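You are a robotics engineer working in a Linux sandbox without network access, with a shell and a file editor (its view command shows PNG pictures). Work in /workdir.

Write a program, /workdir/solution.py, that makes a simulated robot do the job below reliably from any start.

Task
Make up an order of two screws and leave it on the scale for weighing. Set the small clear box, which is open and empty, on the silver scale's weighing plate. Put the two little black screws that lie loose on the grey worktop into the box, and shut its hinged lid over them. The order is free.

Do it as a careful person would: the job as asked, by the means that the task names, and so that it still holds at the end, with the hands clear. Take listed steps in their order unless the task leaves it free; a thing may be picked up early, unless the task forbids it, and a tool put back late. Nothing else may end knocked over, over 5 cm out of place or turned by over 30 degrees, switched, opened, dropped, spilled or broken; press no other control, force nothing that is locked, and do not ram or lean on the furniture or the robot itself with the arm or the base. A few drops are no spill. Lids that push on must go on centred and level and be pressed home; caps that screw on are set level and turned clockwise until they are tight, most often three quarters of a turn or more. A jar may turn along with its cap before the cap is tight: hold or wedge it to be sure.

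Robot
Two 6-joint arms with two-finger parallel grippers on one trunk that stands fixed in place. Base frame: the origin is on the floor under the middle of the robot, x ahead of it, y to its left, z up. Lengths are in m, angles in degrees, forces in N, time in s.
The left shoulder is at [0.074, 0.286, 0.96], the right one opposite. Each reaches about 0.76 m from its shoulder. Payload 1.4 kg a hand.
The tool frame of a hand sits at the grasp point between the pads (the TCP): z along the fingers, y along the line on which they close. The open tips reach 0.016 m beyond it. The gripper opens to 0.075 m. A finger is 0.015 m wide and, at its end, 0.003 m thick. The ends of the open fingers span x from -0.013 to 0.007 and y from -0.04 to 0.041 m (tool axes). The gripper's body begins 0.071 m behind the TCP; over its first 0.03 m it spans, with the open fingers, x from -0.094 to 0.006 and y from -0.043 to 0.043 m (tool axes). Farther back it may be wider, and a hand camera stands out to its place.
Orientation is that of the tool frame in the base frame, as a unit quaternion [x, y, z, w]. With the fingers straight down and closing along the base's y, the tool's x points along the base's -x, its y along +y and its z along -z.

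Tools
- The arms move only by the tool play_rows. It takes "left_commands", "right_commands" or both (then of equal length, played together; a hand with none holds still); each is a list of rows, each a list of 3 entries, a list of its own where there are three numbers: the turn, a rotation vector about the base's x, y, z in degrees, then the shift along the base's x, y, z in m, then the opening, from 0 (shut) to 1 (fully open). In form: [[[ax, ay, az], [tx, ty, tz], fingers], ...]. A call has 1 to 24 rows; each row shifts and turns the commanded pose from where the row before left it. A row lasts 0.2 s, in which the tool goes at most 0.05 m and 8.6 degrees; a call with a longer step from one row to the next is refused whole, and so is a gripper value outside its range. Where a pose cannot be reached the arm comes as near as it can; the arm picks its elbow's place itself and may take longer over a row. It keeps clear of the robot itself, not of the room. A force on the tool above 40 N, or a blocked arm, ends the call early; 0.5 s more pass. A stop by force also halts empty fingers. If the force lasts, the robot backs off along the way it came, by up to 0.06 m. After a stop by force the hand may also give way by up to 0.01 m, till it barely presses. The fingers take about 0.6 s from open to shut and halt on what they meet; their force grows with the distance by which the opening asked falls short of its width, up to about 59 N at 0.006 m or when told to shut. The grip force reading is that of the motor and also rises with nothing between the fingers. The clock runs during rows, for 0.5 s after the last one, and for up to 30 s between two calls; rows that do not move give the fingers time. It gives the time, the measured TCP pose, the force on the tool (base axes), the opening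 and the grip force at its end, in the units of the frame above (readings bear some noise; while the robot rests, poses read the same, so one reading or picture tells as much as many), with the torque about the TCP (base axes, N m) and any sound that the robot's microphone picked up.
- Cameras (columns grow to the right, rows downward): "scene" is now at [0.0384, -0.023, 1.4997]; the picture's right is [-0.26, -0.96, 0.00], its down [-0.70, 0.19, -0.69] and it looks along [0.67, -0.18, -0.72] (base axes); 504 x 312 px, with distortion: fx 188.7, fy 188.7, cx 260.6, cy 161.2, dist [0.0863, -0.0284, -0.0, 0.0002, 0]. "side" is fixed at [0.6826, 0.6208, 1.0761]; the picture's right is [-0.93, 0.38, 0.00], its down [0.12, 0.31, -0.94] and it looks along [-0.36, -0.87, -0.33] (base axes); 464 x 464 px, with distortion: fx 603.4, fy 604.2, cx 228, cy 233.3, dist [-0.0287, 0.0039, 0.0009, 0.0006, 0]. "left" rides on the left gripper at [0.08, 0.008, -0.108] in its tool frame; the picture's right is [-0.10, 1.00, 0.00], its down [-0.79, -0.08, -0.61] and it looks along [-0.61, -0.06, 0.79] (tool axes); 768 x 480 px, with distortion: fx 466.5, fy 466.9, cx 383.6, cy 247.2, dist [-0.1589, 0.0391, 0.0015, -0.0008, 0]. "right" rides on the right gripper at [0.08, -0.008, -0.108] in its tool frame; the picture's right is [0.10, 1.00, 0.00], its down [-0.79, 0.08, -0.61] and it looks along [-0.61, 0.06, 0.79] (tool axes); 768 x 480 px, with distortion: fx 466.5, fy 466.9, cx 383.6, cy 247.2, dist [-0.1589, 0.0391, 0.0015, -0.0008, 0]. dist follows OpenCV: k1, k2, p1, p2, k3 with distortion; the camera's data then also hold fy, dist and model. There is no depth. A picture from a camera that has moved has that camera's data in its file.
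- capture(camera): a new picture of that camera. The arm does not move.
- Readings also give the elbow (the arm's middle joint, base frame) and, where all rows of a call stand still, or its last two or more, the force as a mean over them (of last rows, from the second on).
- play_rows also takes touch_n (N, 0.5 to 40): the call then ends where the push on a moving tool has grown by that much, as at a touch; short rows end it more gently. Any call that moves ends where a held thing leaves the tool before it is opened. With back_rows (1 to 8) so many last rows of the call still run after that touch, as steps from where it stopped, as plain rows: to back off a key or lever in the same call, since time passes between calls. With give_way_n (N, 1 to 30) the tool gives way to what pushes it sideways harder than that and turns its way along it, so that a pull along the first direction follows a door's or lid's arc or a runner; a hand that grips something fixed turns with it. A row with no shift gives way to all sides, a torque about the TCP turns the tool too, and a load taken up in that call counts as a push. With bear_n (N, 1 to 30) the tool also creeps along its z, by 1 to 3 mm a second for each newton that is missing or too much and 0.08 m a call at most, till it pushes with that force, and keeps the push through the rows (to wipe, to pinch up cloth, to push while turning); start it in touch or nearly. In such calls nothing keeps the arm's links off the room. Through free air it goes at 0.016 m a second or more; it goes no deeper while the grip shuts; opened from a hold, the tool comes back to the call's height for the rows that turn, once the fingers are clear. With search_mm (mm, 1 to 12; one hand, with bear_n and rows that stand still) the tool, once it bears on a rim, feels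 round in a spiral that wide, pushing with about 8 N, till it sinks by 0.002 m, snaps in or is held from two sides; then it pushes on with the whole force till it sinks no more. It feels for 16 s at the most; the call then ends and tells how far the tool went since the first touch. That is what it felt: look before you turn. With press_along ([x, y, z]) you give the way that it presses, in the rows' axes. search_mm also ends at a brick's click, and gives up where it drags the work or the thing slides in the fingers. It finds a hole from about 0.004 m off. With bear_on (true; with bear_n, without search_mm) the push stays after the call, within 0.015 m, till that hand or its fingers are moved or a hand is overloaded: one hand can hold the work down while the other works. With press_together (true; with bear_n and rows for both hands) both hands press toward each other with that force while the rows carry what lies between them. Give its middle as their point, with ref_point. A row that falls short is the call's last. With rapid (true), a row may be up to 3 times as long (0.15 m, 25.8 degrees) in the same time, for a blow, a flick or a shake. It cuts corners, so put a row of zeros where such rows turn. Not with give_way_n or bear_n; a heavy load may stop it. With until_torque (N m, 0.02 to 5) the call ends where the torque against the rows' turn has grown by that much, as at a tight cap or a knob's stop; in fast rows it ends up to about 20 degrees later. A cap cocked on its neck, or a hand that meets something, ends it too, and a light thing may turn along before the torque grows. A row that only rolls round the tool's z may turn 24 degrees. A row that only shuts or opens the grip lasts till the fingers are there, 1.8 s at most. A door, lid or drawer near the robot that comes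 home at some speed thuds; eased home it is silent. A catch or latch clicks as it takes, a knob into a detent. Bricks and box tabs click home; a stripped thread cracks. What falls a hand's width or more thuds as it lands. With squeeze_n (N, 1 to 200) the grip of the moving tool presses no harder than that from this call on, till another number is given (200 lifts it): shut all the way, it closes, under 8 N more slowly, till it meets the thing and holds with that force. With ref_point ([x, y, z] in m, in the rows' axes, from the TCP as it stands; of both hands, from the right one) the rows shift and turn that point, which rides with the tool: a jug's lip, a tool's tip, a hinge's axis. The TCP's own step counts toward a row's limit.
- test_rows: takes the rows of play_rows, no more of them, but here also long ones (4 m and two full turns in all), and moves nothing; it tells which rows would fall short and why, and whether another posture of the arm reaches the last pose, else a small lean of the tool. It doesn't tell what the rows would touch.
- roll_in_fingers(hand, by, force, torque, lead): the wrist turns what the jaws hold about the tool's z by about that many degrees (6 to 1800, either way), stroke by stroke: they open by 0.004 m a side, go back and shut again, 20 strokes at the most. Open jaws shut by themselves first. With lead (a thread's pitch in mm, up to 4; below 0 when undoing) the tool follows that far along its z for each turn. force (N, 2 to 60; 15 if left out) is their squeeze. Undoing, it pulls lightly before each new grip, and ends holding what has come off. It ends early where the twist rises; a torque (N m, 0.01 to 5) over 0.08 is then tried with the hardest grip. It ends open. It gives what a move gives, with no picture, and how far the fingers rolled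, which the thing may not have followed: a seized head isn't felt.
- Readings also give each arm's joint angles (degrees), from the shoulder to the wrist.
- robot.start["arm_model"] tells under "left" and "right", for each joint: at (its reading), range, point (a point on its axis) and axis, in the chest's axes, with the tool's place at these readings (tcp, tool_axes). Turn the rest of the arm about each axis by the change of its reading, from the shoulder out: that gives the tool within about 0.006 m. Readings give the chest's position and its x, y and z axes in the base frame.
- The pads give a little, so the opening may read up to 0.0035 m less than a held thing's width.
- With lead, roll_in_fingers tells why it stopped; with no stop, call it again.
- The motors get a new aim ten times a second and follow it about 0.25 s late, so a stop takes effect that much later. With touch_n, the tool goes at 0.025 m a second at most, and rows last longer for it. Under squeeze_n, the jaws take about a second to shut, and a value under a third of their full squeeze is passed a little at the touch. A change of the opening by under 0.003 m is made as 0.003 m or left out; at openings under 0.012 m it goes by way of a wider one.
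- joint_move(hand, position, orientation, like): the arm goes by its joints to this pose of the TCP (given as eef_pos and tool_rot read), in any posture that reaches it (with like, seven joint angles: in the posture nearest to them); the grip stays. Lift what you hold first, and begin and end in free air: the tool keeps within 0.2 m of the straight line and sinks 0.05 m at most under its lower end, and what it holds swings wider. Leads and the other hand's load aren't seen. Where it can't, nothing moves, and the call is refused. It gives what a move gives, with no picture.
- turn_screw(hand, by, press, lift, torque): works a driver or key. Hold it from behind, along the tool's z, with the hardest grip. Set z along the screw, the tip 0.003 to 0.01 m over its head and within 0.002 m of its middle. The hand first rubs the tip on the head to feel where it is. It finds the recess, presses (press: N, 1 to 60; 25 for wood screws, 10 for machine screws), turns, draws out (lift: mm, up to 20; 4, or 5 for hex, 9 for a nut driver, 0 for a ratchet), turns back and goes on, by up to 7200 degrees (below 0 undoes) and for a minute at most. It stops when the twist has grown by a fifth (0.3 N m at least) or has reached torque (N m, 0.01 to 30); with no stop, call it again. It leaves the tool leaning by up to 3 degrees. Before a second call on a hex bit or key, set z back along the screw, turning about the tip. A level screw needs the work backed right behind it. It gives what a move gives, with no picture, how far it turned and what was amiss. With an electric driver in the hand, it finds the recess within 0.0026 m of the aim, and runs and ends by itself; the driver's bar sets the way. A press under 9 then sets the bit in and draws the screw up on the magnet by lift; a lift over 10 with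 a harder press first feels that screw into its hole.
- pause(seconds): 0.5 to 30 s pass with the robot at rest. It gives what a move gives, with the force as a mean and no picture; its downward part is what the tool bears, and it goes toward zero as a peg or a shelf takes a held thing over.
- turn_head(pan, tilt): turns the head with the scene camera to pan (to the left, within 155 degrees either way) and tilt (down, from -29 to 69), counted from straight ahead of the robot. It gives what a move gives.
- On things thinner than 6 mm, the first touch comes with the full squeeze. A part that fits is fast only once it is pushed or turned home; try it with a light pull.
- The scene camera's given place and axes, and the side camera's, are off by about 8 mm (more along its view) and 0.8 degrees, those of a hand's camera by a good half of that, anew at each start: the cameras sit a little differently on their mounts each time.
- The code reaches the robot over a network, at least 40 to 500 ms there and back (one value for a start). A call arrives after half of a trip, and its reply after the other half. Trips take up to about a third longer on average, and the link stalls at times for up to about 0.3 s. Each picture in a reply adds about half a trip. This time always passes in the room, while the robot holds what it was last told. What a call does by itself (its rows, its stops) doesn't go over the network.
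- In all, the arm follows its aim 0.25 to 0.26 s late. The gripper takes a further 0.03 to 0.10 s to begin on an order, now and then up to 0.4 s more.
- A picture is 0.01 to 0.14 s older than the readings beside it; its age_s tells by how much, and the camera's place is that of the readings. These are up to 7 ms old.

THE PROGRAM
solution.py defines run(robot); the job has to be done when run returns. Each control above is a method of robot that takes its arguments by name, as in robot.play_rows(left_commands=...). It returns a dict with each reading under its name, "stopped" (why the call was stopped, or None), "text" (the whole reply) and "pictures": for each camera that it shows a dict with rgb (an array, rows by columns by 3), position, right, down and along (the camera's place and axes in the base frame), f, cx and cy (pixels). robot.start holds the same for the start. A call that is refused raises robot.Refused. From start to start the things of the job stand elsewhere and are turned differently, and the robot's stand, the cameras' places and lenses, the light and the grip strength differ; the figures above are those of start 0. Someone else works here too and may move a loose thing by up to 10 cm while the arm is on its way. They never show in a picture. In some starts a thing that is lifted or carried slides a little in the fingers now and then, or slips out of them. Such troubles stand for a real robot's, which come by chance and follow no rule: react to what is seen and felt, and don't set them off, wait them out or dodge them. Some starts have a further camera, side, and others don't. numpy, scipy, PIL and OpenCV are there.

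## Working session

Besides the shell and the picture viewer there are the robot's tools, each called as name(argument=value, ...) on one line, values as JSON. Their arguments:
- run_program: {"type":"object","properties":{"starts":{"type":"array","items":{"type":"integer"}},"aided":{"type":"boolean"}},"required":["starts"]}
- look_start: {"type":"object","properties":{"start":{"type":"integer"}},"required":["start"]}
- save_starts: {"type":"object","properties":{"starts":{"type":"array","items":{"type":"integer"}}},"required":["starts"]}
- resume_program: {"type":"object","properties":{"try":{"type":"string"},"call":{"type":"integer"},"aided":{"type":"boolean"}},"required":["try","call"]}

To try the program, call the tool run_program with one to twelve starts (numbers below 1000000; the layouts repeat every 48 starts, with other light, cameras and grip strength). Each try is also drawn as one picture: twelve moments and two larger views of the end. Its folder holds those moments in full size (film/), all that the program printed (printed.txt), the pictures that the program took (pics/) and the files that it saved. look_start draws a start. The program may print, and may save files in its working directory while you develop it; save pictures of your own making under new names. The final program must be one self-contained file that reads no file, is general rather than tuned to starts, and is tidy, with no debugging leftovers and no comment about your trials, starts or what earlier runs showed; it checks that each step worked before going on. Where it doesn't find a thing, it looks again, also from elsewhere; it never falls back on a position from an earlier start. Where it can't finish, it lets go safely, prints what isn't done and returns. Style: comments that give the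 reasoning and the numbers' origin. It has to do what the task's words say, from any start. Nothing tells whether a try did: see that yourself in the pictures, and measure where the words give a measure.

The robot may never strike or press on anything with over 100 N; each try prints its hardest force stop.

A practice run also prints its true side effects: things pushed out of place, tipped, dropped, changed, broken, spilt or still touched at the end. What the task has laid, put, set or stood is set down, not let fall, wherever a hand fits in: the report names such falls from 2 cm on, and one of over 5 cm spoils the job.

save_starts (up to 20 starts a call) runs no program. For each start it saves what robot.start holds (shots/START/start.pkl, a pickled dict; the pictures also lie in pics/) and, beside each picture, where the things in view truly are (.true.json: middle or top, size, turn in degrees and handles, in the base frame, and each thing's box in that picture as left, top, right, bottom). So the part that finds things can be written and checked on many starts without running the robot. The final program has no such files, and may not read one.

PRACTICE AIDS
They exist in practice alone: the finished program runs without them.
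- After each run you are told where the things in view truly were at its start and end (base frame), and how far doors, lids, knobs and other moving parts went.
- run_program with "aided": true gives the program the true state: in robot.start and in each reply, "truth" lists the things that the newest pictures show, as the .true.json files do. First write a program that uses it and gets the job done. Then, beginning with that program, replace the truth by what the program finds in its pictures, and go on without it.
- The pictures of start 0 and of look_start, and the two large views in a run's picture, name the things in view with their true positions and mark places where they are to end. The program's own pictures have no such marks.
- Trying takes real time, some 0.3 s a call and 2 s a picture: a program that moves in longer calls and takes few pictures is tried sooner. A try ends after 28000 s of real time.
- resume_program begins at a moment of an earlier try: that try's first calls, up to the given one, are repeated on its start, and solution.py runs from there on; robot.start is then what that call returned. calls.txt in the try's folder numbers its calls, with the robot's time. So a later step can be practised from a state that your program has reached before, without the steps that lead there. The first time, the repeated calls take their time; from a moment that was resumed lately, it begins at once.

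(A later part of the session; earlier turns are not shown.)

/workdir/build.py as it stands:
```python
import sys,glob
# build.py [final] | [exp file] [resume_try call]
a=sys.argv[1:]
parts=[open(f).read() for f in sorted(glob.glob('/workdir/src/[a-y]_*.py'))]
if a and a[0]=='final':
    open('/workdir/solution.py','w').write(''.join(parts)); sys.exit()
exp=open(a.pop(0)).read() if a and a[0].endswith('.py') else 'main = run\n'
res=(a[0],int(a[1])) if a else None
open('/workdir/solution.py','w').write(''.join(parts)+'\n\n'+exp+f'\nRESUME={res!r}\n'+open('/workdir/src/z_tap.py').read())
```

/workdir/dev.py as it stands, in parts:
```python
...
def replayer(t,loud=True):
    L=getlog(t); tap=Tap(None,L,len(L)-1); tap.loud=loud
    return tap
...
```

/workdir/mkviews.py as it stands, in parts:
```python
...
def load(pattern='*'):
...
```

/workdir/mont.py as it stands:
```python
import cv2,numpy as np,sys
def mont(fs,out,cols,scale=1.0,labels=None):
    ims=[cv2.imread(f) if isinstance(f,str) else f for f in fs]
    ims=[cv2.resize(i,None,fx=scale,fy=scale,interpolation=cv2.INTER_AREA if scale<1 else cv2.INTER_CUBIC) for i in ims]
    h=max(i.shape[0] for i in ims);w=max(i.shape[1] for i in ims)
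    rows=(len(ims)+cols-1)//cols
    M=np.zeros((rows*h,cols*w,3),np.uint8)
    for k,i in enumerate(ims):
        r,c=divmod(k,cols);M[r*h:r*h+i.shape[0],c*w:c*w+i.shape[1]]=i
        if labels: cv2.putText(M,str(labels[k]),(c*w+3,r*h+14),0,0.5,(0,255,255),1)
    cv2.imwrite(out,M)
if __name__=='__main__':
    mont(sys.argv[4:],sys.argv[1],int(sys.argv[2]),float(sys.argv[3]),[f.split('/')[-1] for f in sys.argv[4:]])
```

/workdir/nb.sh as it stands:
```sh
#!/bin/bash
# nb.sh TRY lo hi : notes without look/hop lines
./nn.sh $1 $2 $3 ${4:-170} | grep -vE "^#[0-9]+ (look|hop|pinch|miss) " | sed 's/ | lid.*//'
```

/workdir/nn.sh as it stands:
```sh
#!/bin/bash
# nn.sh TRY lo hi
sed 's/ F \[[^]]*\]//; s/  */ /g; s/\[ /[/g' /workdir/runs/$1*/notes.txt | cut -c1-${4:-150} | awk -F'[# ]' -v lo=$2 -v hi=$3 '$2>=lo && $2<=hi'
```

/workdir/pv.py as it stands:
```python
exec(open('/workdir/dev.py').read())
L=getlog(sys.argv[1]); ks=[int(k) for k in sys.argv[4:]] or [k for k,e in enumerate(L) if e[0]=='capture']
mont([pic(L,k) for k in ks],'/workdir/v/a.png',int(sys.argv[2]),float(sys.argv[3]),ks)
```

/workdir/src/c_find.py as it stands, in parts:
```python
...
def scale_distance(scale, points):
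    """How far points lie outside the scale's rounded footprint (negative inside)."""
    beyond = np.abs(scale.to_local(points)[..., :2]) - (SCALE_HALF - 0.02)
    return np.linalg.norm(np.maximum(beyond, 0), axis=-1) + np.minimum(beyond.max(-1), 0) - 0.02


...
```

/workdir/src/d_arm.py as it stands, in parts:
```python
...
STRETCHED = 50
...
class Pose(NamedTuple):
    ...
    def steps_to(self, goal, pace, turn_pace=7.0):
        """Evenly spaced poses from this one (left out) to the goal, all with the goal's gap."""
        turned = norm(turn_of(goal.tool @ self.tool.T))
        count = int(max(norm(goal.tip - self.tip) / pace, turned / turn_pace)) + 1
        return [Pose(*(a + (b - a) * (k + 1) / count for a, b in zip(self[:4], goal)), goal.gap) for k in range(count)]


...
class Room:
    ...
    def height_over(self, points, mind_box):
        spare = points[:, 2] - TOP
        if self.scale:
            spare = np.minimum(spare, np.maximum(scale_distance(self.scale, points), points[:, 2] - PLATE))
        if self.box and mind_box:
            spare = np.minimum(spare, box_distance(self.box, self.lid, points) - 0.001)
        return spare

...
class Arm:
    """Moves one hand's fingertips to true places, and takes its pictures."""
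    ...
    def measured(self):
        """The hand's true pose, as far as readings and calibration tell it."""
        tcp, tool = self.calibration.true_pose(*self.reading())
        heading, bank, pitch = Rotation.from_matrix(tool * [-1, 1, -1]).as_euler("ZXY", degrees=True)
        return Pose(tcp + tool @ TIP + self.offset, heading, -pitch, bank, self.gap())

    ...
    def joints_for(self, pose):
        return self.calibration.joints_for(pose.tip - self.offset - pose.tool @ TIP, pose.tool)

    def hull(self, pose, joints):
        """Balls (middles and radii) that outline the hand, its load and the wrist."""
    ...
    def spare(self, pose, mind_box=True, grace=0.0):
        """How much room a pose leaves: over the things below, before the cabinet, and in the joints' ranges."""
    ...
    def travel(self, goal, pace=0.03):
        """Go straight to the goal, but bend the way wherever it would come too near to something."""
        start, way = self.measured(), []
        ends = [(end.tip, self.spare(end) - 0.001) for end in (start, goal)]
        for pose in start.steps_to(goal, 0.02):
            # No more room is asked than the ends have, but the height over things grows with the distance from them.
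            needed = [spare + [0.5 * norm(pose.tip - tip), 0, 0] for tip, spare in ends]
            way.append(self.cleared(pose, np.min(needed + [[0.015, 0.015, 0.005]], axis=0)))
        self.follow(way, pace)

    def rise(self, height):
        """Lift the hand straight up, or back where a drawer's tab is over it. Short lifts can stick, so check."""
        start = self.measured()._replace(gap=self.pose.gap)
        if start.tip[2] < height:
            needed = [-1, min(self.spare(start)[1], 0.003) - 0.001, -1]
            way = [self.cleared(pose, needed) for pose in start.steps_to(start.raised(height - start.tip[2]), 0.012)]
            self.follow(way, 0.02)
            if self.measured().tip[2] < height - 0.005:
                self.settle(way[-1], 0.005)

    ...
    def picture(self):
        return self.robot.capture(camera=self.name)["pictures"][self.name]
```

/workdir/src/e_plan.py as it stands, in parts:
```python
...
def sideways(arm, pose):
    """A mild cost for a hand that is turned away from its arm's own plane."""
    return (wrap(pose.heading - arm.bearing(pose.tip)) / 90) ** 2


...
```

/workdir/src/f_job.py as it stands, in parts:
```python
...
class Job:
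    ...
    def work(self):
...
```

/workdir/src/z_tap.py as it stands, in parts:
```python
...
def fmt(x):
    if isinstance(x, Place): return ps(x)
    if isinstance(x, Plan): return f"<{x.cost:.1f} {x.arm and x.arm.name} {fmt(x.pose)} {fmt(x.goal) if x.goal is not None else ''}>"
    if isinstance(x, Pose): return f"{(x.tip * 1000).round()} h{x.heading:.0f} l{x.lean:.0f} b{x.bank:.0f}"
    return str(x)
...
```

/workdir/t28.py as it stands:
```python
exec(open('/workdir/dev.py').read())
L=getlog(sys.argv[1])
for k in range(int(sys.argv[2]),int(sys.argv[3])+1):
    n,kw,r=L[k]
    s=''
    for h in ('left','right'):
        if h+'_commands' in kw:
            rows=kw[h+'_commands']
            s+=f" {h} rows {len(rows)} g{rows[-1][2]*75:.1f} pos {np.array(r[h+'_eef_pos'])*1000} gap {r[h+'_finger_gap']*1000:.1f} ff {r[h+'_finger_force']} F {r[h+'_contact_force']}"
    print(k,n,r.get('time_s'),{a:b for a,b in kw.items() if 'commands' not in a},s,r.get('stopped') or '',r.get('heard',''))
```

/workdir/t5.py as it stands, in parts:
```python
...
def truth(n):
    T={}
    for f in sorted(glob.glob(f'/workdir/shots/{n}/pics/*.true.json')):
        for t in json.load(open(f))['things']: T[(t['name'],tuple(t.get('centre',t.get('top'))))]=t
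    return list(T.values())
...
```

```bash
cd /workdir && python3 - <<'E'
import pickle
for t in ('052_start333',):
  L=pickle.load(open(f'/workdir/runs/{t}/log.pkl','rb'))
  last=None
  for k in range(1,len(L)):
    tr=L[k][2].get('truth') or []
    x=[(t['name'][-6:],t['centre'] if 'centre' in t else t.get('top'),t.get('yaw')) for t in tr if t['name'] in('kitchen scale tare button','kitchen scale pan')]
    if len(x)==2 and x!=last: print(t,k,L[k][0],x,list(L[k][1])); last=x
E
python3 t28.py 052_start333 69 78; python3 t30.py 2>/dev/null; cat t30.py; python3 pv.py 052_start189 2 0.8 53 57 61 69
```

```text
052_start333 1 play_rows [('le pan', [0.636, -0.057, 0.798], -135.0), ('button', [0.524, -0.022, 0.799], None)] ['left_commands']
052_start333 74 play_rows [('le pan', [0.636, -0.058, 0.798], -134.0), ('button', [0.523, -0.025, 0.799], None)] ['left_commands']
69 play_rows 128.6 {'squeeze_n': 4}  left rows 1 g7.5 pos [711.2 187.4 785.8] gap 10.6 ff 20.2 F [-4.5, 0.4, 3.7]  
70 play_rows 129.8 {'squeeze_n': 200}  left rows 1 g16.5 pos [711.2 187.4 785.9] gap 16.6 ff 0.2 F [-4.0, 0.7, 3.4]  
71 play_rows 131.7 {'squeeze_n': 4}  left rows 1 g7.5 pos [711.8 187.5 786. ] gap 10.9 ff 6.0 F [-3.0, 0.4, 2.1]  
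72 play_rows 133.0 {}  left rows 3 g7.5 pos [705.8 188.4 791.5] gap 10.9 ff 6.4 F [4.8, -0.9, -3.2]  
73 pause 135.2 {'seconds': 1.5}   
74 play_rows 140.8 {}  left rows 24 g7.5 pos [606.  -23.7 832.5] gap 10.6 ff 4.2 F [-6.3, 4.0, 2.0]  
75 play_rows 141.8 {}  left rows 1 g7.5 pos [595.6 -37.7 823.8] gap 10.6 ff 4.3 F [-6.5, 4.3, 0.4]  
76 pause 144.0 {'seconds': 1.5}   
77 capture None {'camera': 'left'}   
78 play_rows 146.1 {}  left rows 2 g7.5 pos [598.1 -41.6 822.3] gap 10.6 ff 4.3 F [-6.5, 3.9, 0.3]  
exec(open('/workdir/dev.py').read())
t=sys.argv[1]; P=np.array([*map(float,sys.argv[2:5])])
L=getlog(t); tap=Tap(None,L,len(L)-1); tap.loud=False
job=Job(tap); job.survey(); cal={a.name:a for a in job.arms}
V={}
ks=[k for k,e in enumerate(L) if e[0]=='capture']
for k,v in zip(ks,job.map.views): V[k]=v
for k in ks[6:]:
    h=L[k][1]['camera']; v=View(L[k][2]['pictures'][h],cal[h].calibration,L[k-1][2].get(h+'_finger_gap',0.012)); V[k]=v
ims=[];kk=[]
for k,v in V.items():
    px=v.project(P).round().astype(int)
    if 10<px[0]<758 and 10<px[1]<470 and v.free[px[1],px[0]] and (P-v.place)@v.axes[:,2]>0:
        S=spot_screws(v,P[2]-0.003,lambda p:np.linalg.norm(p-P,axis=1)<0.02)
        v.flatten(); sp=cv2.blur(v.worktop.astype(np.float32),(50,50))
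        print(k,px,round(norm(P-v.place),2),[fmt(s)+'U'*s.upright for s in S],'speck',sample(sp,((P[:2]-GRID_POINTS[0,0,:2])/GRID)[None]))
        d=darkness(v)
        a=cv2.resize(cv2.getRectSubPix(pic(L,k),(80,80),tuple(px.astype(float))),None,fx=3,fy=3,interpolation=cv2.INTER_CUBIC)
        b=cv2.resize(cv2.getRectSubPix((d*255).astype(np.uint8),(80,80),tuple(px.astype(float))),None,fx=3,fy=3,interpolation=cv2.INTER_CUBIC)
        ims.append(np.vstack([a,np.dstack([b]*3)]));kk.append(k)
mont(ims[:6],'/workdir/v/a.png',6,1.0,kk[:6])
```

View /workdir/v/a.png

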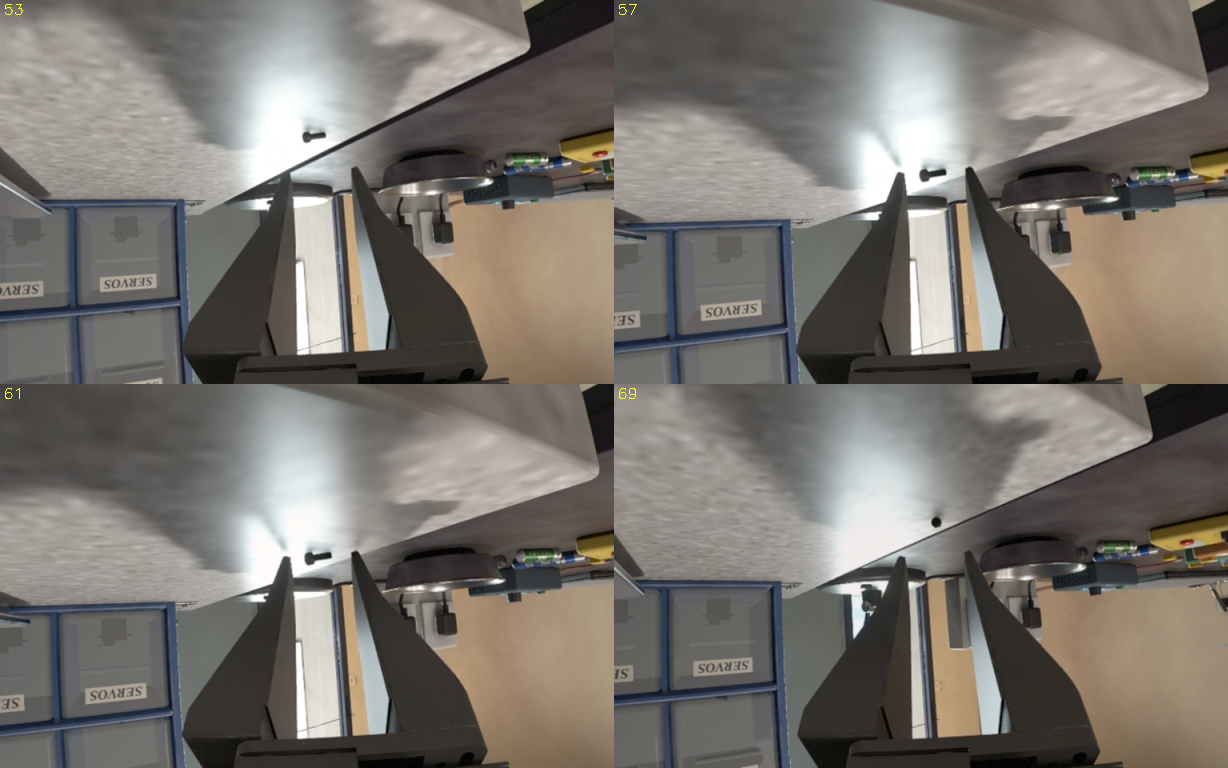

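```bash
cd /workdir && cat > t35.py <<'E'
exec(open('/workdir/dev.py').read())
tap=replayer(sys.argv[1],False); lo,hi=int(sys.argv[2]),int(sys.argv[3])
of=Arm.follow
def follow(self,goals,*a,**o):
    k=len(tap.log)-1
    if lo<=k<=hi:
        m=self.measured(); print('call',k,'from',fmt(m),self.spare(m)*1000)
        for g in goals:
            j=self.joints_for(g); P,r=self.hull(g,j); h=self.room.height_over(P,True)-r
            print('   ',fmt(g),self.spare(g)*1000,'lowest',h.argmin(),'elbow',j[2].round(),'sd',(scale_distance(self.room.scale,P[[0,h.argmin(),-3]])*1000).round())
    if k>hi: raise EOFError
    of(self,goals,*a,**o)
Arm.follow=follow
try: Job(tap).work()
except (EOFError,AssertionError) as e: print('end',e)
E
python3 t35.py 052_start333 71 76
```

```text
call 71 from [720. 173. 782.] h-20 l46 b-0 [  1.44 177.73  -0.24]
    [720. 173. 793.] h-20 l46 b-0 [ 12.62 178.04  -1.07] lowest 0 elbow 28.0 sd [145. 145. 158.]
    [720. 173. 804.] h-20 l46 b-0 [ 23.72 178.04  -2.33] lowest 0 elbow 25.0 sd [145. 145. 158.]
call 73 from [727. 172. 805.] h-20 l46 b-0 [ 25.1  171.93 -17.6 ]
    [719. 156. 807.] h-21 l46 b-0 [ 26.5  166.6    0.95] lowest 0 elbow 32.0 sd [132. 132. 143.]
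    [710. 140. 808.] h-22 l46 b-0 [ 27.83 160.83   3.9 ] lowest 0 elbow 38.0 sd [114. 114. 132.]
    [701. 123. 809.] h-23 l46 b-0 [ 29.16 154.9    6.  ] lowest 0 elbow 42.0 sd [ 96.  96. 122.]
    [693. 107. 811.] h-24 l46 b-0 [ 30.48 148.98   7.6 ] lowest 0 elbow 45.0 sd [ 79.  79. 112.]
    [684.  90. 812.] h-25 l46 b-0 [ 31.81 143.07   8.84] lowest 0 elbow 48.0 sd [ 61.  61. 104.]
    [675.  74. 813.] h-26 l46 b-0 [ 26.48 137.16   9.81] lowest 15 elbow 50.0 sd [44. 27. 98.]
    [666.  58. 815.] h-26 l45 b-0 [ 16.5  131.27  10.53] lowest 13 elbow 51.0 sd [26. 15. 93.]
    [658.  41. 816.] h-27 l45 b-0 [ 17.79 125.38  11.03] lowest 0 elbow 52.0 sd [ 9.  9. 88.]
    [649.  25. 817.] h-28 l45 b-0 [ 19.12 119.5   11.34] lowest 0 elbow 53.0 sd [-9. -9. 82.]
    [640.   9. 819.] h-29 l45 b-0 [ 20.44 113.63  11.45] lowest 0 elbow 53.0 sd [-26. -26.  77.]
    [632.  -8. 820.] h-30 l45 b-0 [ 21.77 107.77  11.38] lowest 0 elbow 53.0 sd [-44. -44.  72.]
    [623. -24. 827.] h-31 l45 b-0 [ 17.11 101.92  10.76] lowest 13 elbow 52.0 sd [-61. -73.  66.]
    [614. -40. 826.] h-32 l45 b-0 [15.42 96.07 10.47] lowest 0 elbow 51.0 sd [-79. -79.  61.]
    [605. -57. 824.] h-33 l45 b0 [ 8.52 90.24  9.97] lowest 15 elbow 50.0 sd [-74. -58.  55.]
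end 
```

```bash
cd /workdir && python3 - <<'E'
p='/workdir/src/d_arm.py'; s=open(p).read()
s=s.replace("""        for pose in start.steps_to(goal, 0.02):
""","""        # On the way from or to a stretched arm the fingertips dip, by up to 0.8 mm for each degree that the elbow lacks.
        dip = 0.0008 * max([0] + [STRETCHED - self.joints_for(end)[2] for end in (start, goal)])
        for pose in start.steps_to(goal, 0.02):
""").replace("needed + [[0.015, 0.015, 0.005]]","needed + [[0.015 + dip, 0.015, 0.005]]")
s=s.replace("""            needed = [-1, min(self.spare(start)[1], 0.003) - 0.001, -1]
""","""            needed = np.minimum(self.spare(start), [-1, 0.003, 0.002]) - 0.001
""")
open(p,'w').write(s)
E
python3 build.py; ./nb.sh 052_start285 15 60 150 | grep -v spot_box | head -40
```

```text
#15 [922, 768, 1008, 832, 411, 1031] scale (0.6301,-0.0613,-47.9; 0.47) cab (0.4072,-0.4366,-46.8; 0.00) box (0.5362,-0.2530,29.8; 0.72) scr (0.3748,-
#15 stand (0.6170,-0.0677,150.0; 0.00) carry <8.1 right [531. -243. 783.] h-60 l40 b0 0.062> 
#17 box (0.5337,-0.2520,27.4; 0.39) 150.0 
#19 box (0.5359,-0.2538,28.9; 0.44) 150.0 
#20 down [0.9 -0.4 1.3] gap 0.075 0.0 
#21 shut [1.3 -1.5 -0.3] gap 0.0617 16.0 
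#23 !! stopped in row 1 (right hand): the held thing left the tool; the commanded pose is now the measured one
#23 SETBACK stopped in row 1 (right hand): the held thing left the tool; the commanded pose is now the measured one box [0.527, -0.238, 0.785] y27 t0 
#27 stand (0.6274,-0.0583,120.0; 0.00) carry <2.8 right [501. -261. 786.] h-65 l45 b0 0.0018> 
#29 box (0.5299,-0.2516,25.8; 0.68) 150.0 
#31 box (0.5299,-0.2515,26.0; 0.67) 150.0 
#32 down [-1.5 0.2 -0.6] gap 0.0199 0.0 
#33 shut [-1.5 -0.2 -0.7] gap 0.0017 56.5 
#36 over pan [-1.2 -1. 15. ] gap 0.0017 57.1 
#37 down [0.2 -0.3 -1.1] gap 0.0017 57.5 
#41 box (0.6290,-0.0581,120.8; 0.75) 150.0 
#41 stand (0.6170,-0.0677,150.0; 0.00) carry <1.3 right [611. -33. 804.] h31 l34 b0 0.0018> 
#43 box (0.6269,-0.0569,120.6; 0.79) 150.0 
#45 box (0.6271,-0.0567,120.7; 0.57) 150.0 
#48 down [1. -0.2 -0.1] gap 0.0197 0.0 
#49 shut [1.1 -0.1 -0.7] gap 0.0017 56.3 
#53 over pan [-1.6 1.1 15.4] gap 0.0017 57.2 
#54 down [2. 1.3 -0.6] gap 0.0017 57.1 
#60 box (0.6179,-0.0672,150.3; 0.79) 150.0 
#60 screw (0.3748,-0.1305,5.0; 0.98) <1.2 right [375. -136. 780.] h95 l5 b0 True> <1.2 right [375. -136. 780.] h95 l5 b0 True> local [179.9 175.3 -18.
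```

```bash
cd /workdir && sed -i 's/needed = np.minimum(self.spare(start), \[-1, 0.003, 0.002\]) - 0.001/needed = np.minimum(self.spare(start), [-1, 0.003, 0.002]) - [0, 0.001, 0.0003]/' src/d_arm.py && rm -rf src_v2 && cp -r src src_v2 && cat > src/a_base.py <<'E'
"""Make up an order of two screws: set the clear box on the scale, put both screws in and shut its lid.

A screw is 11 mm long, while the arms' readings are off by several millimetres and degrees. So the program goes by
the two hand cameras, which see the fingertips and the work in one picture:

1. It ties their pictures together by the worktop's speckle. That calibrates both arms, anew at each start.
2. It finds the scale, the box and the screws by fitting their shapes to the pictures.
3. It plans each grip for the arm and lean that leave the most room, and looks again just before it grips.
4. It checks each step by the fingers' gap, by a picture or by the lid's click. After a setback it lifts the hand
   clear, looks for what has moved, and goes on from the first step that isn't done.

Lengths are in m, angles in degrees and places in the base frame, unless a comment says otherwise. The sizes of the
things and of the hand are measured ones; where the things stand comes from the pictures alone.
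"""
from contextlib import suppress
from itertools import product
from typing import NamedTuple

import cv2
import numpy as np
from scipy.ndimage import map_coordinates
from scipy.optimize import minimize
from scipy.spatial.transform import Rotation


# ---- Geometry, and the arms' joints ----

UP = np.array([0.0, 0.0, 1.0])
TOP = 0.78  # the worktop's height
# The fingers' corner on the camera's side (tool axes). It is the lowest point of a hand that leans forward, and the
# camera sees it, so every pose is given by this point rather than by the TCP.
TIP = np.array([0.006, 0.0, 0.016])
# A finger's outline as its camera sees it (tool axes, y counted from the pad's face).
FINGER = np.array([[6, 10.9, -20], [6, 6.7, -8], [6, 4.7, 4], [6, 2.5, 16], [6, 0, 16],
                   [-5, 0, 16], [-15.7, 0, 5], [-24.1, 0, -7]]) * 1e-3


def turn(vector):
    """Rotation matrix of a rotation vector in degrees."""
    return cv2.Rodrigues(np.radians(np.asarray(vector, float)))[0]


def turn_of(matrix):
    """Rotation vector, in degrees, of a rotation matrix."""
    return Rotation.from_matrix(matrix).as_rotvec(degrees=True)


def norm(vector):
    return float(np.linalg.norm(vector))


def wrap(angle, period=360.0):
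    return (angle + period / 2) % period - period / 2


def cross(a, b):
    """The cross product, written out because the planner needs it faster than numpy gives it."""
    return np.array([a[1] * b[2] - a[2] * b[1], a[2] * b[0] - a[0] * b[2], a[0] * b[1] - a[1] * b[0]])


def angle_about(axis, a, b):
    """Angle that turns a into b about the axis."""
    a, b = a - axis * (a @ axis), b - axis * (b @ axis)
    return np.degrees(np.arctan2(axis @ cross(a, b), a @ b))


def ahead(heading):
    return turn([0, 0, heading])[:, 0]


def attitude(heading, lean=0.0, bank=0.0):
    """Tool axes of a hand that points down, turned to a heading, leaning its tips forward and banked sideways."""
    return turn([0, 0, heading]) @ turn([bank, 0, 0]) @ turn([0, -lean, 0]) @ np.diag([-1.0, 1.0, -1.0])


def camera_pose(picture):
    axes = np.array([picture["right"], picture["down"], picture["along"]], float).T
    return np.array(picture["position"], float), Rotation.from_matrix(axes).as_matrix()


class Kinematics:
    """One arm by the robot's own arm model. Errors, friction and limits all lie in the joints, so they are needed."""

    JOINTS = [0, 1, 3, 4, 5, 6]  # swing, shoulder, elbow, wrist pitch, yaw and roll; the model's third never moves

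    def __init__(self, model, chest):
        self.at = np.array(model["at"])[self.JOINTS]
        self.range = np.array(model["range"])[self.JOINTS]
        self.points = np.array(model["point"])[self.JOINTS] + chest
        axes = np.array(model["axis"])[self.JOINTS]
        self.axes = axes / np.linalg.norm(axes, axis=1)[:, None]
        self.tcp = np.array(model["tcp"]) + chest
        self.tool = Rotation.from_matrix(np.array(model["tool_axes"]).T).as_matrix()
        roll_point, roll_axis = self.points[5], self.axes[5]
        self.wrist = roll_point + roll_axis * ((self.points[4] - roll_point) @ roll_axis)

    def links(self, joints):
        """How each link has moved from the model's posture, as (rotation, shift)."""
        rotation, shift, moves = np.eye(3), np.zeros(3), []
        for point, axis, change in zip(self.points, self.axes, joints - self.at):
            step = turn(axis * change)
            shift, rotation = shift + rotation @ (point - step @ point), rotation @ step
            moves.append((rotation, shift))
        return moves

    def forward(self, joints):
        rotation, shift = self.links(joints)[-1]
        return rotation @ self.tcp + shift, rotation @ self.tool

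    def inverse(self, tcp, tool):
        """Joint angles (elbow up) for a tool pose; beyond the arm's length, those of the stretched arm."""
        axes, points, pitch_axis = self.axes, self.points, self.axes[1]
        total = tool @ self.tool.T
        wrist = tcp + total @ (self.wrist - self.tcp)
        # The swing brings the wrist into the arm's plane, in which shoulder, elbow and wrist pitch all turn.
        swing = angle_about(axes[0], self.wrist - points[0], wrist - points[0])
        back = turn(-swing * axes[0])
        wrist, total = back @ (wrist - points[0]) + points[0], back @ total
        # The tool's turn then fixes the sum of those three, the yaw and the roll.
        roll_axis = total @ axes[5]
        yaw_axis = cross(pitch_axis, roll_axis) * np.sign(cross(pitch_axis, axes[5]) @ axes[4])
        pitch = angle_about(pitch_axis, axes[4], yaw_axis)
        pitched = turn(pitch * pitch_axis)
        yaw = angle_about(axes[4], axes[5], pitched.T @ roll_axis)
        roll = angle_about(axes[5], axes[4], turn(-yaw * axes[4]) @ pitched.T @ total @ axes[4])
        # What is left is the triangle of upper arm and forearm.
        spans = np.array([wrist - pitched @ (self.wrist - points[3]) - points[1],
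                          points[2] - points[1], points[3] - points[2]])
        goal, upper, fore = spans - np.outer(spans @ pitch_axis, pitch_axis)
        cosine = (goal @ goal - upper @ upper - fore @ fore) / (2 * norm(upper) * norm(fore))
        bend = angle_about(pitch_axis, upper, fore)
        elbow = np.sign(bend) * np.degrees(np.arccos(np.clip(cosine, -1, 1))) - bend
        shoulder = angle_about(pitch_axis, upper + turn(elbow * pitch_axis) @ fore, goal)
        return self.at + [swing, shoulder, elbow, pitch - shoulder - elbow, yaw, roll]

    def weight_moments(self, joints):
        """Moments (N m) of the arm's weight about its joints. Guessed masses will do, as the sag per N m is fitted."""
        moves = self.links(joints)
        masses = [(2, 1.2, (self.points[2] + self.points[3]) / 2), (3, 0.8, self.points[4]),
                  (5, 0.9, self.wrist + 0.06 * self.tool[:, 2])]
        moments = np.zeros(6)
        for link, mass, centre in masses:
            centre = moves[link][0] @ centre + moves[link][1]
            for j in range(link + 1):
                arm = centre - moves[j][0] @ self.points[j] - moves[j][1]
                axis = moves[j][0] @ self.axes[j]
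                moments[j] += 9.8 * mass * (arm[0] * axis[1] - arm[1] * axis[0])
        return moments


class Calibration:
    """What lies between one arm's readings and the truth."""

    # How large each error is likely to be: six joint offsets, which add up to the 2 to 6 degrees that the robot's
    # description gives; the sag of four joints (degrees per N m); the camera's turn on its mount, also as described;
    # and what measure_fingertips leaves of the camera's shift.
    SPREAD = np.r_[[1.5, 1.0, 1.0, 2.5, 2.5, 2.5], [0.1, 0.1, 0.5, 0.5], [0.5] * 3, [0.0003, 0.0003, 0.0006]]

    def __init__(self, kinematics, picture, tcp, tool):
        self.kinematics = kinematics
        place, axes = camera_pose(picture)
        self.given_place, self.given_axes = tool.T @ (place - tcp), tool.T @ axes
        self.tip_seen = (TIP - self.given_place) @ self.given_axes  # the fingertips in the camera's axes
        self.errors = np.zeros(len(self.SPREAD))

    def slack(self, moments, errors):
        """True joint angles less their readings."""
        return errors[:6] + np.r_[0, errors[6:10], 0] * moments

    def mount(self, errors=None):
        """The camera's true place and axes, in the tool's axes."""
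        errors = self.errors if errors is None else errors
        axes = self.given_axes @ turn(errors[10:13])
        return TIP - axes @ (self.tip_seen + errors[13:16]), axes

    def true_pose(self, tcp, tool):
        joints = self.kinematics.inverse(tcp, tool)
        return self.kinematics.forward(joints + self.slack(self.kinematics.weight_moments(joints), self.errors))

    def joints_for(self, tcp, tool):
        """What the joints read when the tool truly has this pose."""
        joints = self.kinematics.inverse(tcp, tool)
        return joints - self.slack(self.kinematics.weight_moments(joints), self.errors)
E
cat > src/b_map.py <<'E'


# ---- Pictures, and where they were taken from ----

# A floor plan of all that the arms can reach, in cells that are about as fine as the worktop's speckle.
GRID = 0.001
GRID_X, GRID_Y = np.meshgrid(np.arange(0.24, 0.82, GRID), np.arange(-0.38, 0.40, GRID))
GRID_POINTS = np.dstack([GRID_X, GRID_Y, np.full_like(GRID_X, TOP)]).astype(np.float32)
# Matched patches that a picture needs to correct the hand's place, and to serve as a reference for other pictures.
PLACED, WELL_PLACED = 40, 60


def blur(image, sigma):
    return cv2.GaussianBlur(image, (0, 0), sigma)


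def disc(radius):
    return cv2.getStructuringElement(cv2.MORPH_ELLIPSE, (2 * radius + 1,) * 2)


def sample(image, pixels, order=1):
    return map_coordinates(image, [pixels[..., 1], pixels[..., 0]], order=order)


def hit_plane(place, axes, rays, height):
    directions = rays @ axes.T
    return place + directions * ((height - place[2]) / np.minimum(directions[:, 2], -1e-3))[:, None]


def climb(score, start, steps):
    """The nearest maximum of a score, and its value."""
    start, steps = np.asarray(start, float), np.asarray(steps, float)
    simplex = np.r_[np.zeros((1, len(start))), np.eye(len(start))]
    best = minimize(lambda x: -score(start + x * steps), simplex[0], method="Nelder-Mead",
                    options=dict(initial_simplex=simplex, xatol=0.05, fatol=1e-3))
    return start + best.x * steps, -best.fun


class View:
    """A hand camera's picture, with the best estimate of where it was taken from."""

    def __init__(self, picture, calibration, gap, touching=False):
        self.rgb, self.calibration, self.gap, self.touching = picture["rgb"], calibration, gap, touching
        self.focal = picture["f"]
        self.matrix = np.array([[picture["f"], 0, picture["cx"]],
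                                [0, picture.get("fy", picture["f"]), picture["cy"]], [0, 0, 1.0]])
        self.distortion = np.array(picture.get("dist", [0] * 5), float)
        place, axes = camera_pose(picture)
        tool = axes @ calibration.given_axes.T
        self.joints = calibration.kinematics.inverse(place - tool @ calibration.given_place, tool)
        self.moments = calibration.kinematics.weight_moments(self.joints)
        self.place, self.axes = self.predicted(calibration.errors)
        # In logarithms, contrasts don't depend on the light; the 8 grey levels keep the grain of dark parts down.
        self.grey = np.log(self.rgb.astype(np.float32).mean(2) + 8)
        self.free = self.beside_hand(8)
        self.matches = 0
        self.seen = self.speckle = self.worktop = self.flattened_from = None

    def predicted(self, errors):
        """The camera's pose by the arm's calibration alone."""
        tcp, tool = self.calibration.kinematics.forward(self.joints + self.calibration.slack(self.moments, errors))
        place, axes = self.calibration.mount(errors)
        return tcp + tool @ place, tool @ axes

    def pixels(self, seen):
        """Pixels of points given in the camera's axes. Far outside the picture the lens model would fold back."""
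        depth = np.maximum(seen[..., 2], 1e-4)
        x, y = np.clip(seen[..., 0] / depth, -1.4, 1.4), np.clip(seen[..., 1] / depth, -1.4, 1.4)
        k1, k2, p1, p2, k3 = self.distortion.tolist()
        (fx, _, cx), (_, fy, cy), _ = self.matrix.tolist()
        r = x * x + y * y
        gain = 1 + r * (k1 + r * (k2 + r * k3))
        return np.stack([fx * (x * gain + 2 * p1 * x * y + p2 * (r + 2 * x * x)) + cx,
                         fy * (y * gain + p1 * (r + 2 * y * y) + 2 * p2 * x * y) + cy], -1)

    def project(self, points):
        return self.pixels((points - self.place.astype(points.dtype)) @ self.axes.astype(points.dtype))

    def back_project(self, pixels, height):
        flat = cv2.undistortPointsIter(np.asarray(pixels, float).reshape(-1, 1, 2), self.matrix, self.distortion,
                                       None, None, (cv2.TERM_CRITERIA_COUNT, 20, 0))[:, 0]
        return hit_plane(self.place, self.axes, np.c_[flat, np.ones(len(flat))], height)

    def beside_hand(self, margin):
        """A mask of the pixels that the fingers' tips and roots and the gripper's body leave free."""
        place, axes = self.calibration.mount()
        root = np.array([(6, 0, -8), (6, 6.7, -8), (8, 27, -48), (8, 27, -66), (8, 0, -66), (-15.7, 0, 5),
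                         (-80, 0, -60), (-80, 27, -60)]) * 1e-3
        parts = [(part + [0, self.gap / 2, 0]) * [1, side, 1] for part in (FINGER[1:7], root) for side in (-1, 1)]
        parts.append(np.array(list(product((0.008, -0.05), (-0.065, 0.065), (-0.056, -0.09)))))
        free = np.ones(self.grey.shape, np.uint8)
        for part in parts:
            cv2.fillConvexPoly(free, cv2.convexHull(self.pixels((part - place) @ axes).astype(np.int32)), 0)
        return cv2.erode(free, disc(margin))

    def flatten(self):
        """Lay the picture flat on the floor plan and keep only the speckle: detail of 0.7 to 2.5 cells."""
        pixels = self.project(GRID_POINTS)
        distance = np.linalg.norm(GRID_POINTS - self.place.astype(np.float32), axis=2)
        pixel_size = distance / np.float32(self.focal)
        self.seen = cv2.remap(self.free, pixels, None, cv2.INTER_NEAREST) > 0
        # Where a pixel smears over three cells no speckle is left; where many fall on one, they must be averaged.
        self.seen &= pixel_size * distance / (self.place[2] - TOP) < 3 * GRID
        near = np.clip(2 - pixel_size / (0.3 * GRID), 0, 1)
        fine, coarse = (cv2.remap(blur(self.grey, s), pixels, None, cv2.INTER_LINEAR) for s in (0.7, 2.0))
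        weight = self.seen.astype(np.float32)
        flat = (fine + (coarse - fine) * near) * weight
        band = (blur(flat, 0.7) / (blur(weight, 0.7) + 1e-6) - blur(flat, 2.5) / (blur(weight, 2.5) + 1e-6)) * weight
        energy = np.sqrt(blur(band * band, 4))
        self.speckle = band / (energy + np.float32(0.005))
        # The speckle's contrast is 1 to 5 %; plain things have less, and edges more.
        self.worktop = self.seen & (energy > 0.008) & (energy < 0.05)
        self.flattened_from = self.place.copy(), self.axes.copy()

    def rays_of(self, cells):
        """The rays, in the camera's axes, that were laid on these cells."""
        points = np.c_[GRID_POINTS[0, 0, :2] + cells * GRID, np.full(len(cells), TOP)]
        seen = (points - self.flattened_from[0]) @ self.flattened_from[1]
        return seen / seen[:, 2:]


def measure_fingertips(views):
    """Fit the fingers' outline to one hand's pictures, best with different gaps: that gives the camera's true seat."""
    calibration = views[0].calibration
    share = np.linspace(0.12, 0.88, 5)[:, None, None]
    points = (FINGER[:-1] + share * np.diff(FINGER, axis=0)).reshape(-1, 3)
    along = np.tile(np.diff(FINGER, axis=0), (len(share), 1)) * 0.01
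    edges = []
    for view in views:
        smooth = blur(view.grey, 1.0)
        slopes = cv2.Sobel(smooth, -1, 1, 0) / 8, cv2.Sobel(smooth, -1, 0, 1) / 8
        for side in (-1, 1):
            outline = (points + [0, view.gap / 2, 0]) * [1, side, 1]
            seen = (outline - calibration.given_place) @ calibration.given_axes
            step = view.pixels(seen + (along * [side, 1, side]) @ calibration.given_axes) - view.pixels(seen)
            outward = np.c_[-step[:, 1], step[:, 0]] / np.linalg.norm(step, axis=1)[:, None]
            edges.append((view, seen, outward, slopes))

    def score(shift, order=1):
        """The fingers are nearly black, so an edge that darkens outward counts half."""
        total = 0
        for view, seen, outward, slopes in edges:
            pixels = view.pixels(seen + shift[..., None, :])
            rise = sample(slopes[0], pixels, order) * outward[:, 0] + sample(slopes[1], pixels, order) * outward[:, 1]
            total = total + np.tanh(np.maximum(rise, -0.5 * rise) / 0.06).mean(-1)
        return total / len(edges)

    # A hand camera sits some 5 mm off its given place; three times that is searched, in steps of about two pixels.
    across = np.arange(-16, 16.1, 0.7)
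    shifts = np.stack(np.meshgrid(across, across, np.arange(-15, 15.1, 3)), -1).reshape(-1, 3) * 1e-3
    shift, _ = climb(score, shifts[np.argmax(score(shifts, 0))], [3e-4, 3e-4, 1e-3])
    calibration.tip_seen = (TIP - calibration.given_place) @ calibration.given_axes + shift


def match_speckle(a, b, reach):
    """Rays of both views to the same worktop spots, searched within reach cells; None if there are too few."""
    half, pitch = 12, 14  # patches of 25 mm hold enough grains to be unique
    inside = cv2.erode(a.seen.astype(np.uint8), np.ones((2 * half + 1,) * 2, np.uint8), borderValue=0) > 0
    pad = reach + half
    other = cv2.copyMakeBorder(b.speckle, pad, pad, pad, pad, cv2.BORDER_CONSTANT)
    pairs = []
    for i, j in np.argwhere((inside & b.seen)[::pitch, ::pitch]) * pitch:
        patch = a.speckle[i - half:i + half + 1, j - half:j + half + 1]
        likeness = cv2.matchTemplate(other[i:i + 2 * pad + 1, j:j + 2 * pad + 1], patch, cv2.TM_CCOEFF_NORMED)
        _, peak, _, (u, v) = cv2.minMaxLoc(likeness)
        if peak < 0.45 or min(u, v) < 1 or max(u, v) > 2 * reach - 1:
            continue
        row, column = likeness[v, u - 1:u + 2].copy(), likeness[v - 1:v + 2, u].copy()
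        likeness[max(v - 3, 0):v + 4, max(u - 3, 0):u + 4] = 0
        # A straight edge matches all along itself, so only a lone peak counts. A parabola finds its top between cells.
        if likeness.max() < 0.8 * peak:
            du, dv = ((s[2] - s[0]) / (2 * (2 * s[1] - s[0] - s[2]) + 1e-6) for s in (row, column))
            pairs.append([j, i, j + u - reach + du, i + v - reach + dv])
    if len(pairs) < 8:
        return None
    # Points of one plane obey one homography; this sorts out the things that stand on the worktop.
    pairs = np.array(pairs)
    homography, agree = cv2.findHomography(pairs[:, :2], pairs[:, 2:], cv2.RANSAC, 1.0)
    if homography is None or agree.sum() < 8:
        return None
    pairs = pairs[agree[:, 0] > 0]
    return a.rays_of(pairs[:, :2]), b.rays_of(pairs[:, 2:])


class WorktopMap:
    """Ties all pictures together by the worktop's speckle, and calibrates both arms with them."""

    def __init__(self, calibrations):
        self.calibrations, self.views, self.links = calibrations, [], []

    def begin(self, views):
        """Start afresh. Uncalibrated pictures lie centimetres apart, so they are matched widely, then finely."""
        self.views = list(views)
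        for reach in (45, 8):
            for view in views:
                view.flatten()
            self.links = []
            for k, view in enumerate(views):
                self.link(view, views[:k], reach, len(views))
            self.adjust(views)
        for view in views:
            view.flatten()

    def add(self, view):
        """Place one more picture. Those from nearly the same spot are left out, as they would hand on their errors."""
        known = [v for v in self.views if v.matches >= WELL_PLACED and norm(v.place - view.place) > 0.05]
        self.views.append(view)
        for reach in (20, 6):
            self.links = [link for link in self.links if link[0] is not view]
            view.flatten()
            self.link(view, known, reach, 3)
            self.adjust([view])
        view.flatten()

    def link(self, view, others, reach, most):
        """Match a view with those others that overlap it most."""
        view.matches = 0
        for other in sorted(others, key=lambda v: -np.count_nonzero(v.seen & view.seen))[:most]:
            rays = match_speckle(view, other, reach)
            if rays:
                self.links.append((view, other, *rays))
                view.matches += len(rays[0])
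                other.matches += len(rays[0])

    def adjust(self, views):
        """Gauss-Newton over these views' poses and both arms' calibration; residuals count in their likely sizes."""
        size = len(Calibration.SPREAD)
        slots = {c: np.arange(size) + size * k for k, c in enumerate(self.calibrations)}
        slots.update({v: np.arange(6) + size * len(self.calibrations) + 6 * k for k, v in enumerate(views)})
        count = size * len(self.calibrations) + 6 * len(views)
        unit = np.array([0.001] * 3 + [0.2] * 3)

        def nudged(view, step):
            step = step * unit
            return view.place + step[:3], turn(step[3:]) @ view.axes

        def off_model(view, errors, step):
            """The arm's model is good to 0.5 mm and 0.2 degrees, but fingers that touch something bend the arm."""
            place, axes = nudged(view, step)
            expected = view.predicted(view.calibration.errors + errors * Calibration.SPREAD)
            off = np.r_[(place - expected[0]) / 0.0005, turn_of(axes @ expected[1].T) / 0.2]
            return off / (5 if view.touching else 1)

        def mismatch(link, step_a, step_b):
            """Where each picture's spots fall in the other, in units of 1.5 px."""
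            a, b, rays_a, rays_b = link
            pose_a, pose_b = nudged(a, step_a), nudged(b, step_b)
            in_b = (hit_plane(*pose_a, rays_a, TOP) - pose_b[0]) @ pose_b[1]
            in_a = (hit_plane(*pose_b, rays_b, TOP) - pose_a[0]) @ pose_a[1]
            return np.r_[in_b / in_b[:, 2:] - rays_b, in_a / in_a[:, 2:] - rays_a][:, :2].ravel() * a.focal / 1.5

        def accumulate(residual, subject, owners, sizes, softness):
            """Add one group of residuals, with numeric derivatives and with outliers weighed down."""
            zero = np.zeros(sum(sizes))
            value = residual(subject, *np.split(zero, sizes[:1]))
            active = np.concatenate([np.full(n, o in slots) for o, n in zip(owners, sizes)])
            index = np.concatenate([slots[o] for o in owners if o in slots])
            slope = np.array([residual(subject, *np.split(step * 0.01, sizes[:1])) - value
                              for step in np.eye(len(zero))[active]]) / 0.01
            weight = 1 / np.sqrt(1 + (value / softness) ** 2)
            normal[np.ix_(index, index)] += (slope * weight) @ slope.T
            gradient[index] += (slope * weight) @ value

        for _ in range(12):
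            normal, gradient = np.zeros((count, count)), np.zeros(count)
            for calibration in self.calibrations:
                normal[slots[calibration], slots[calibration]] += 1
                gradient[slots[calibration]] += calibration.errors / calibration.SPREAD
            for view in self.views:
                if view.matches or view in slots:
                    accumulate(off_model, view, (view.calibration, view), (size, 6), 3.0)
            for link in self.links:
                if link[0] in slots or link[1] in slots:
                    accumulate(mismatch, link, link[:2], (6, 6), 0.7)
            change = -np.linalg.solve(normal, gradient)
            for calibration in self.calibrations:
                calibration.errors += change[slots[calibration]] * calibration.SPREAD
            for view in views:
                view.place, view.axes = nudged(view, change[slots[view]])
            if np.abs(change).max() < 0.05:
                break
E
cat src/c_find.py | sed -n 1,20p; grep -n "loaded\|mask_hand\|quality\|>= 60\|>= 40\|< 60" src/*.py dev.py
```

```text
PLATE = TOP + 0.018
SCALE_HALF = np.array([0.110, 0.085])
PAN_MIDDLE = np.array([0.018, 0.0, 0.0])
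BOX_HALF = np.array([0.0305, 0.0165])
BOX_HEIGHT = 0.011
HINGE = np.array([0.0, 0.017, 0.012])
LID_WIDTH = 0.034
LID_OPEN = 150.0
SCREW_AXIS = 0.0025


class Place:
    """Where a thing stands: the point under its middle, and its turn about the vertical."""

    def __init__(self, x, y, z, yaw, score=0.0):
        self.point, self.yaw, self.score = np.array([x, y, z]), wrap(yaw), score
        self.axes = turn([0, 0, yaw])

src/c_find.py:208:        if view.matches < 60:
src/f_job.py:95:        if view.matches >= 40:
src/f_job.py:156:            quality = measure_fingertips([View(*shot) for shot in shots])
src/f_job.py:157:            note('tips', round(quality, 2))
```

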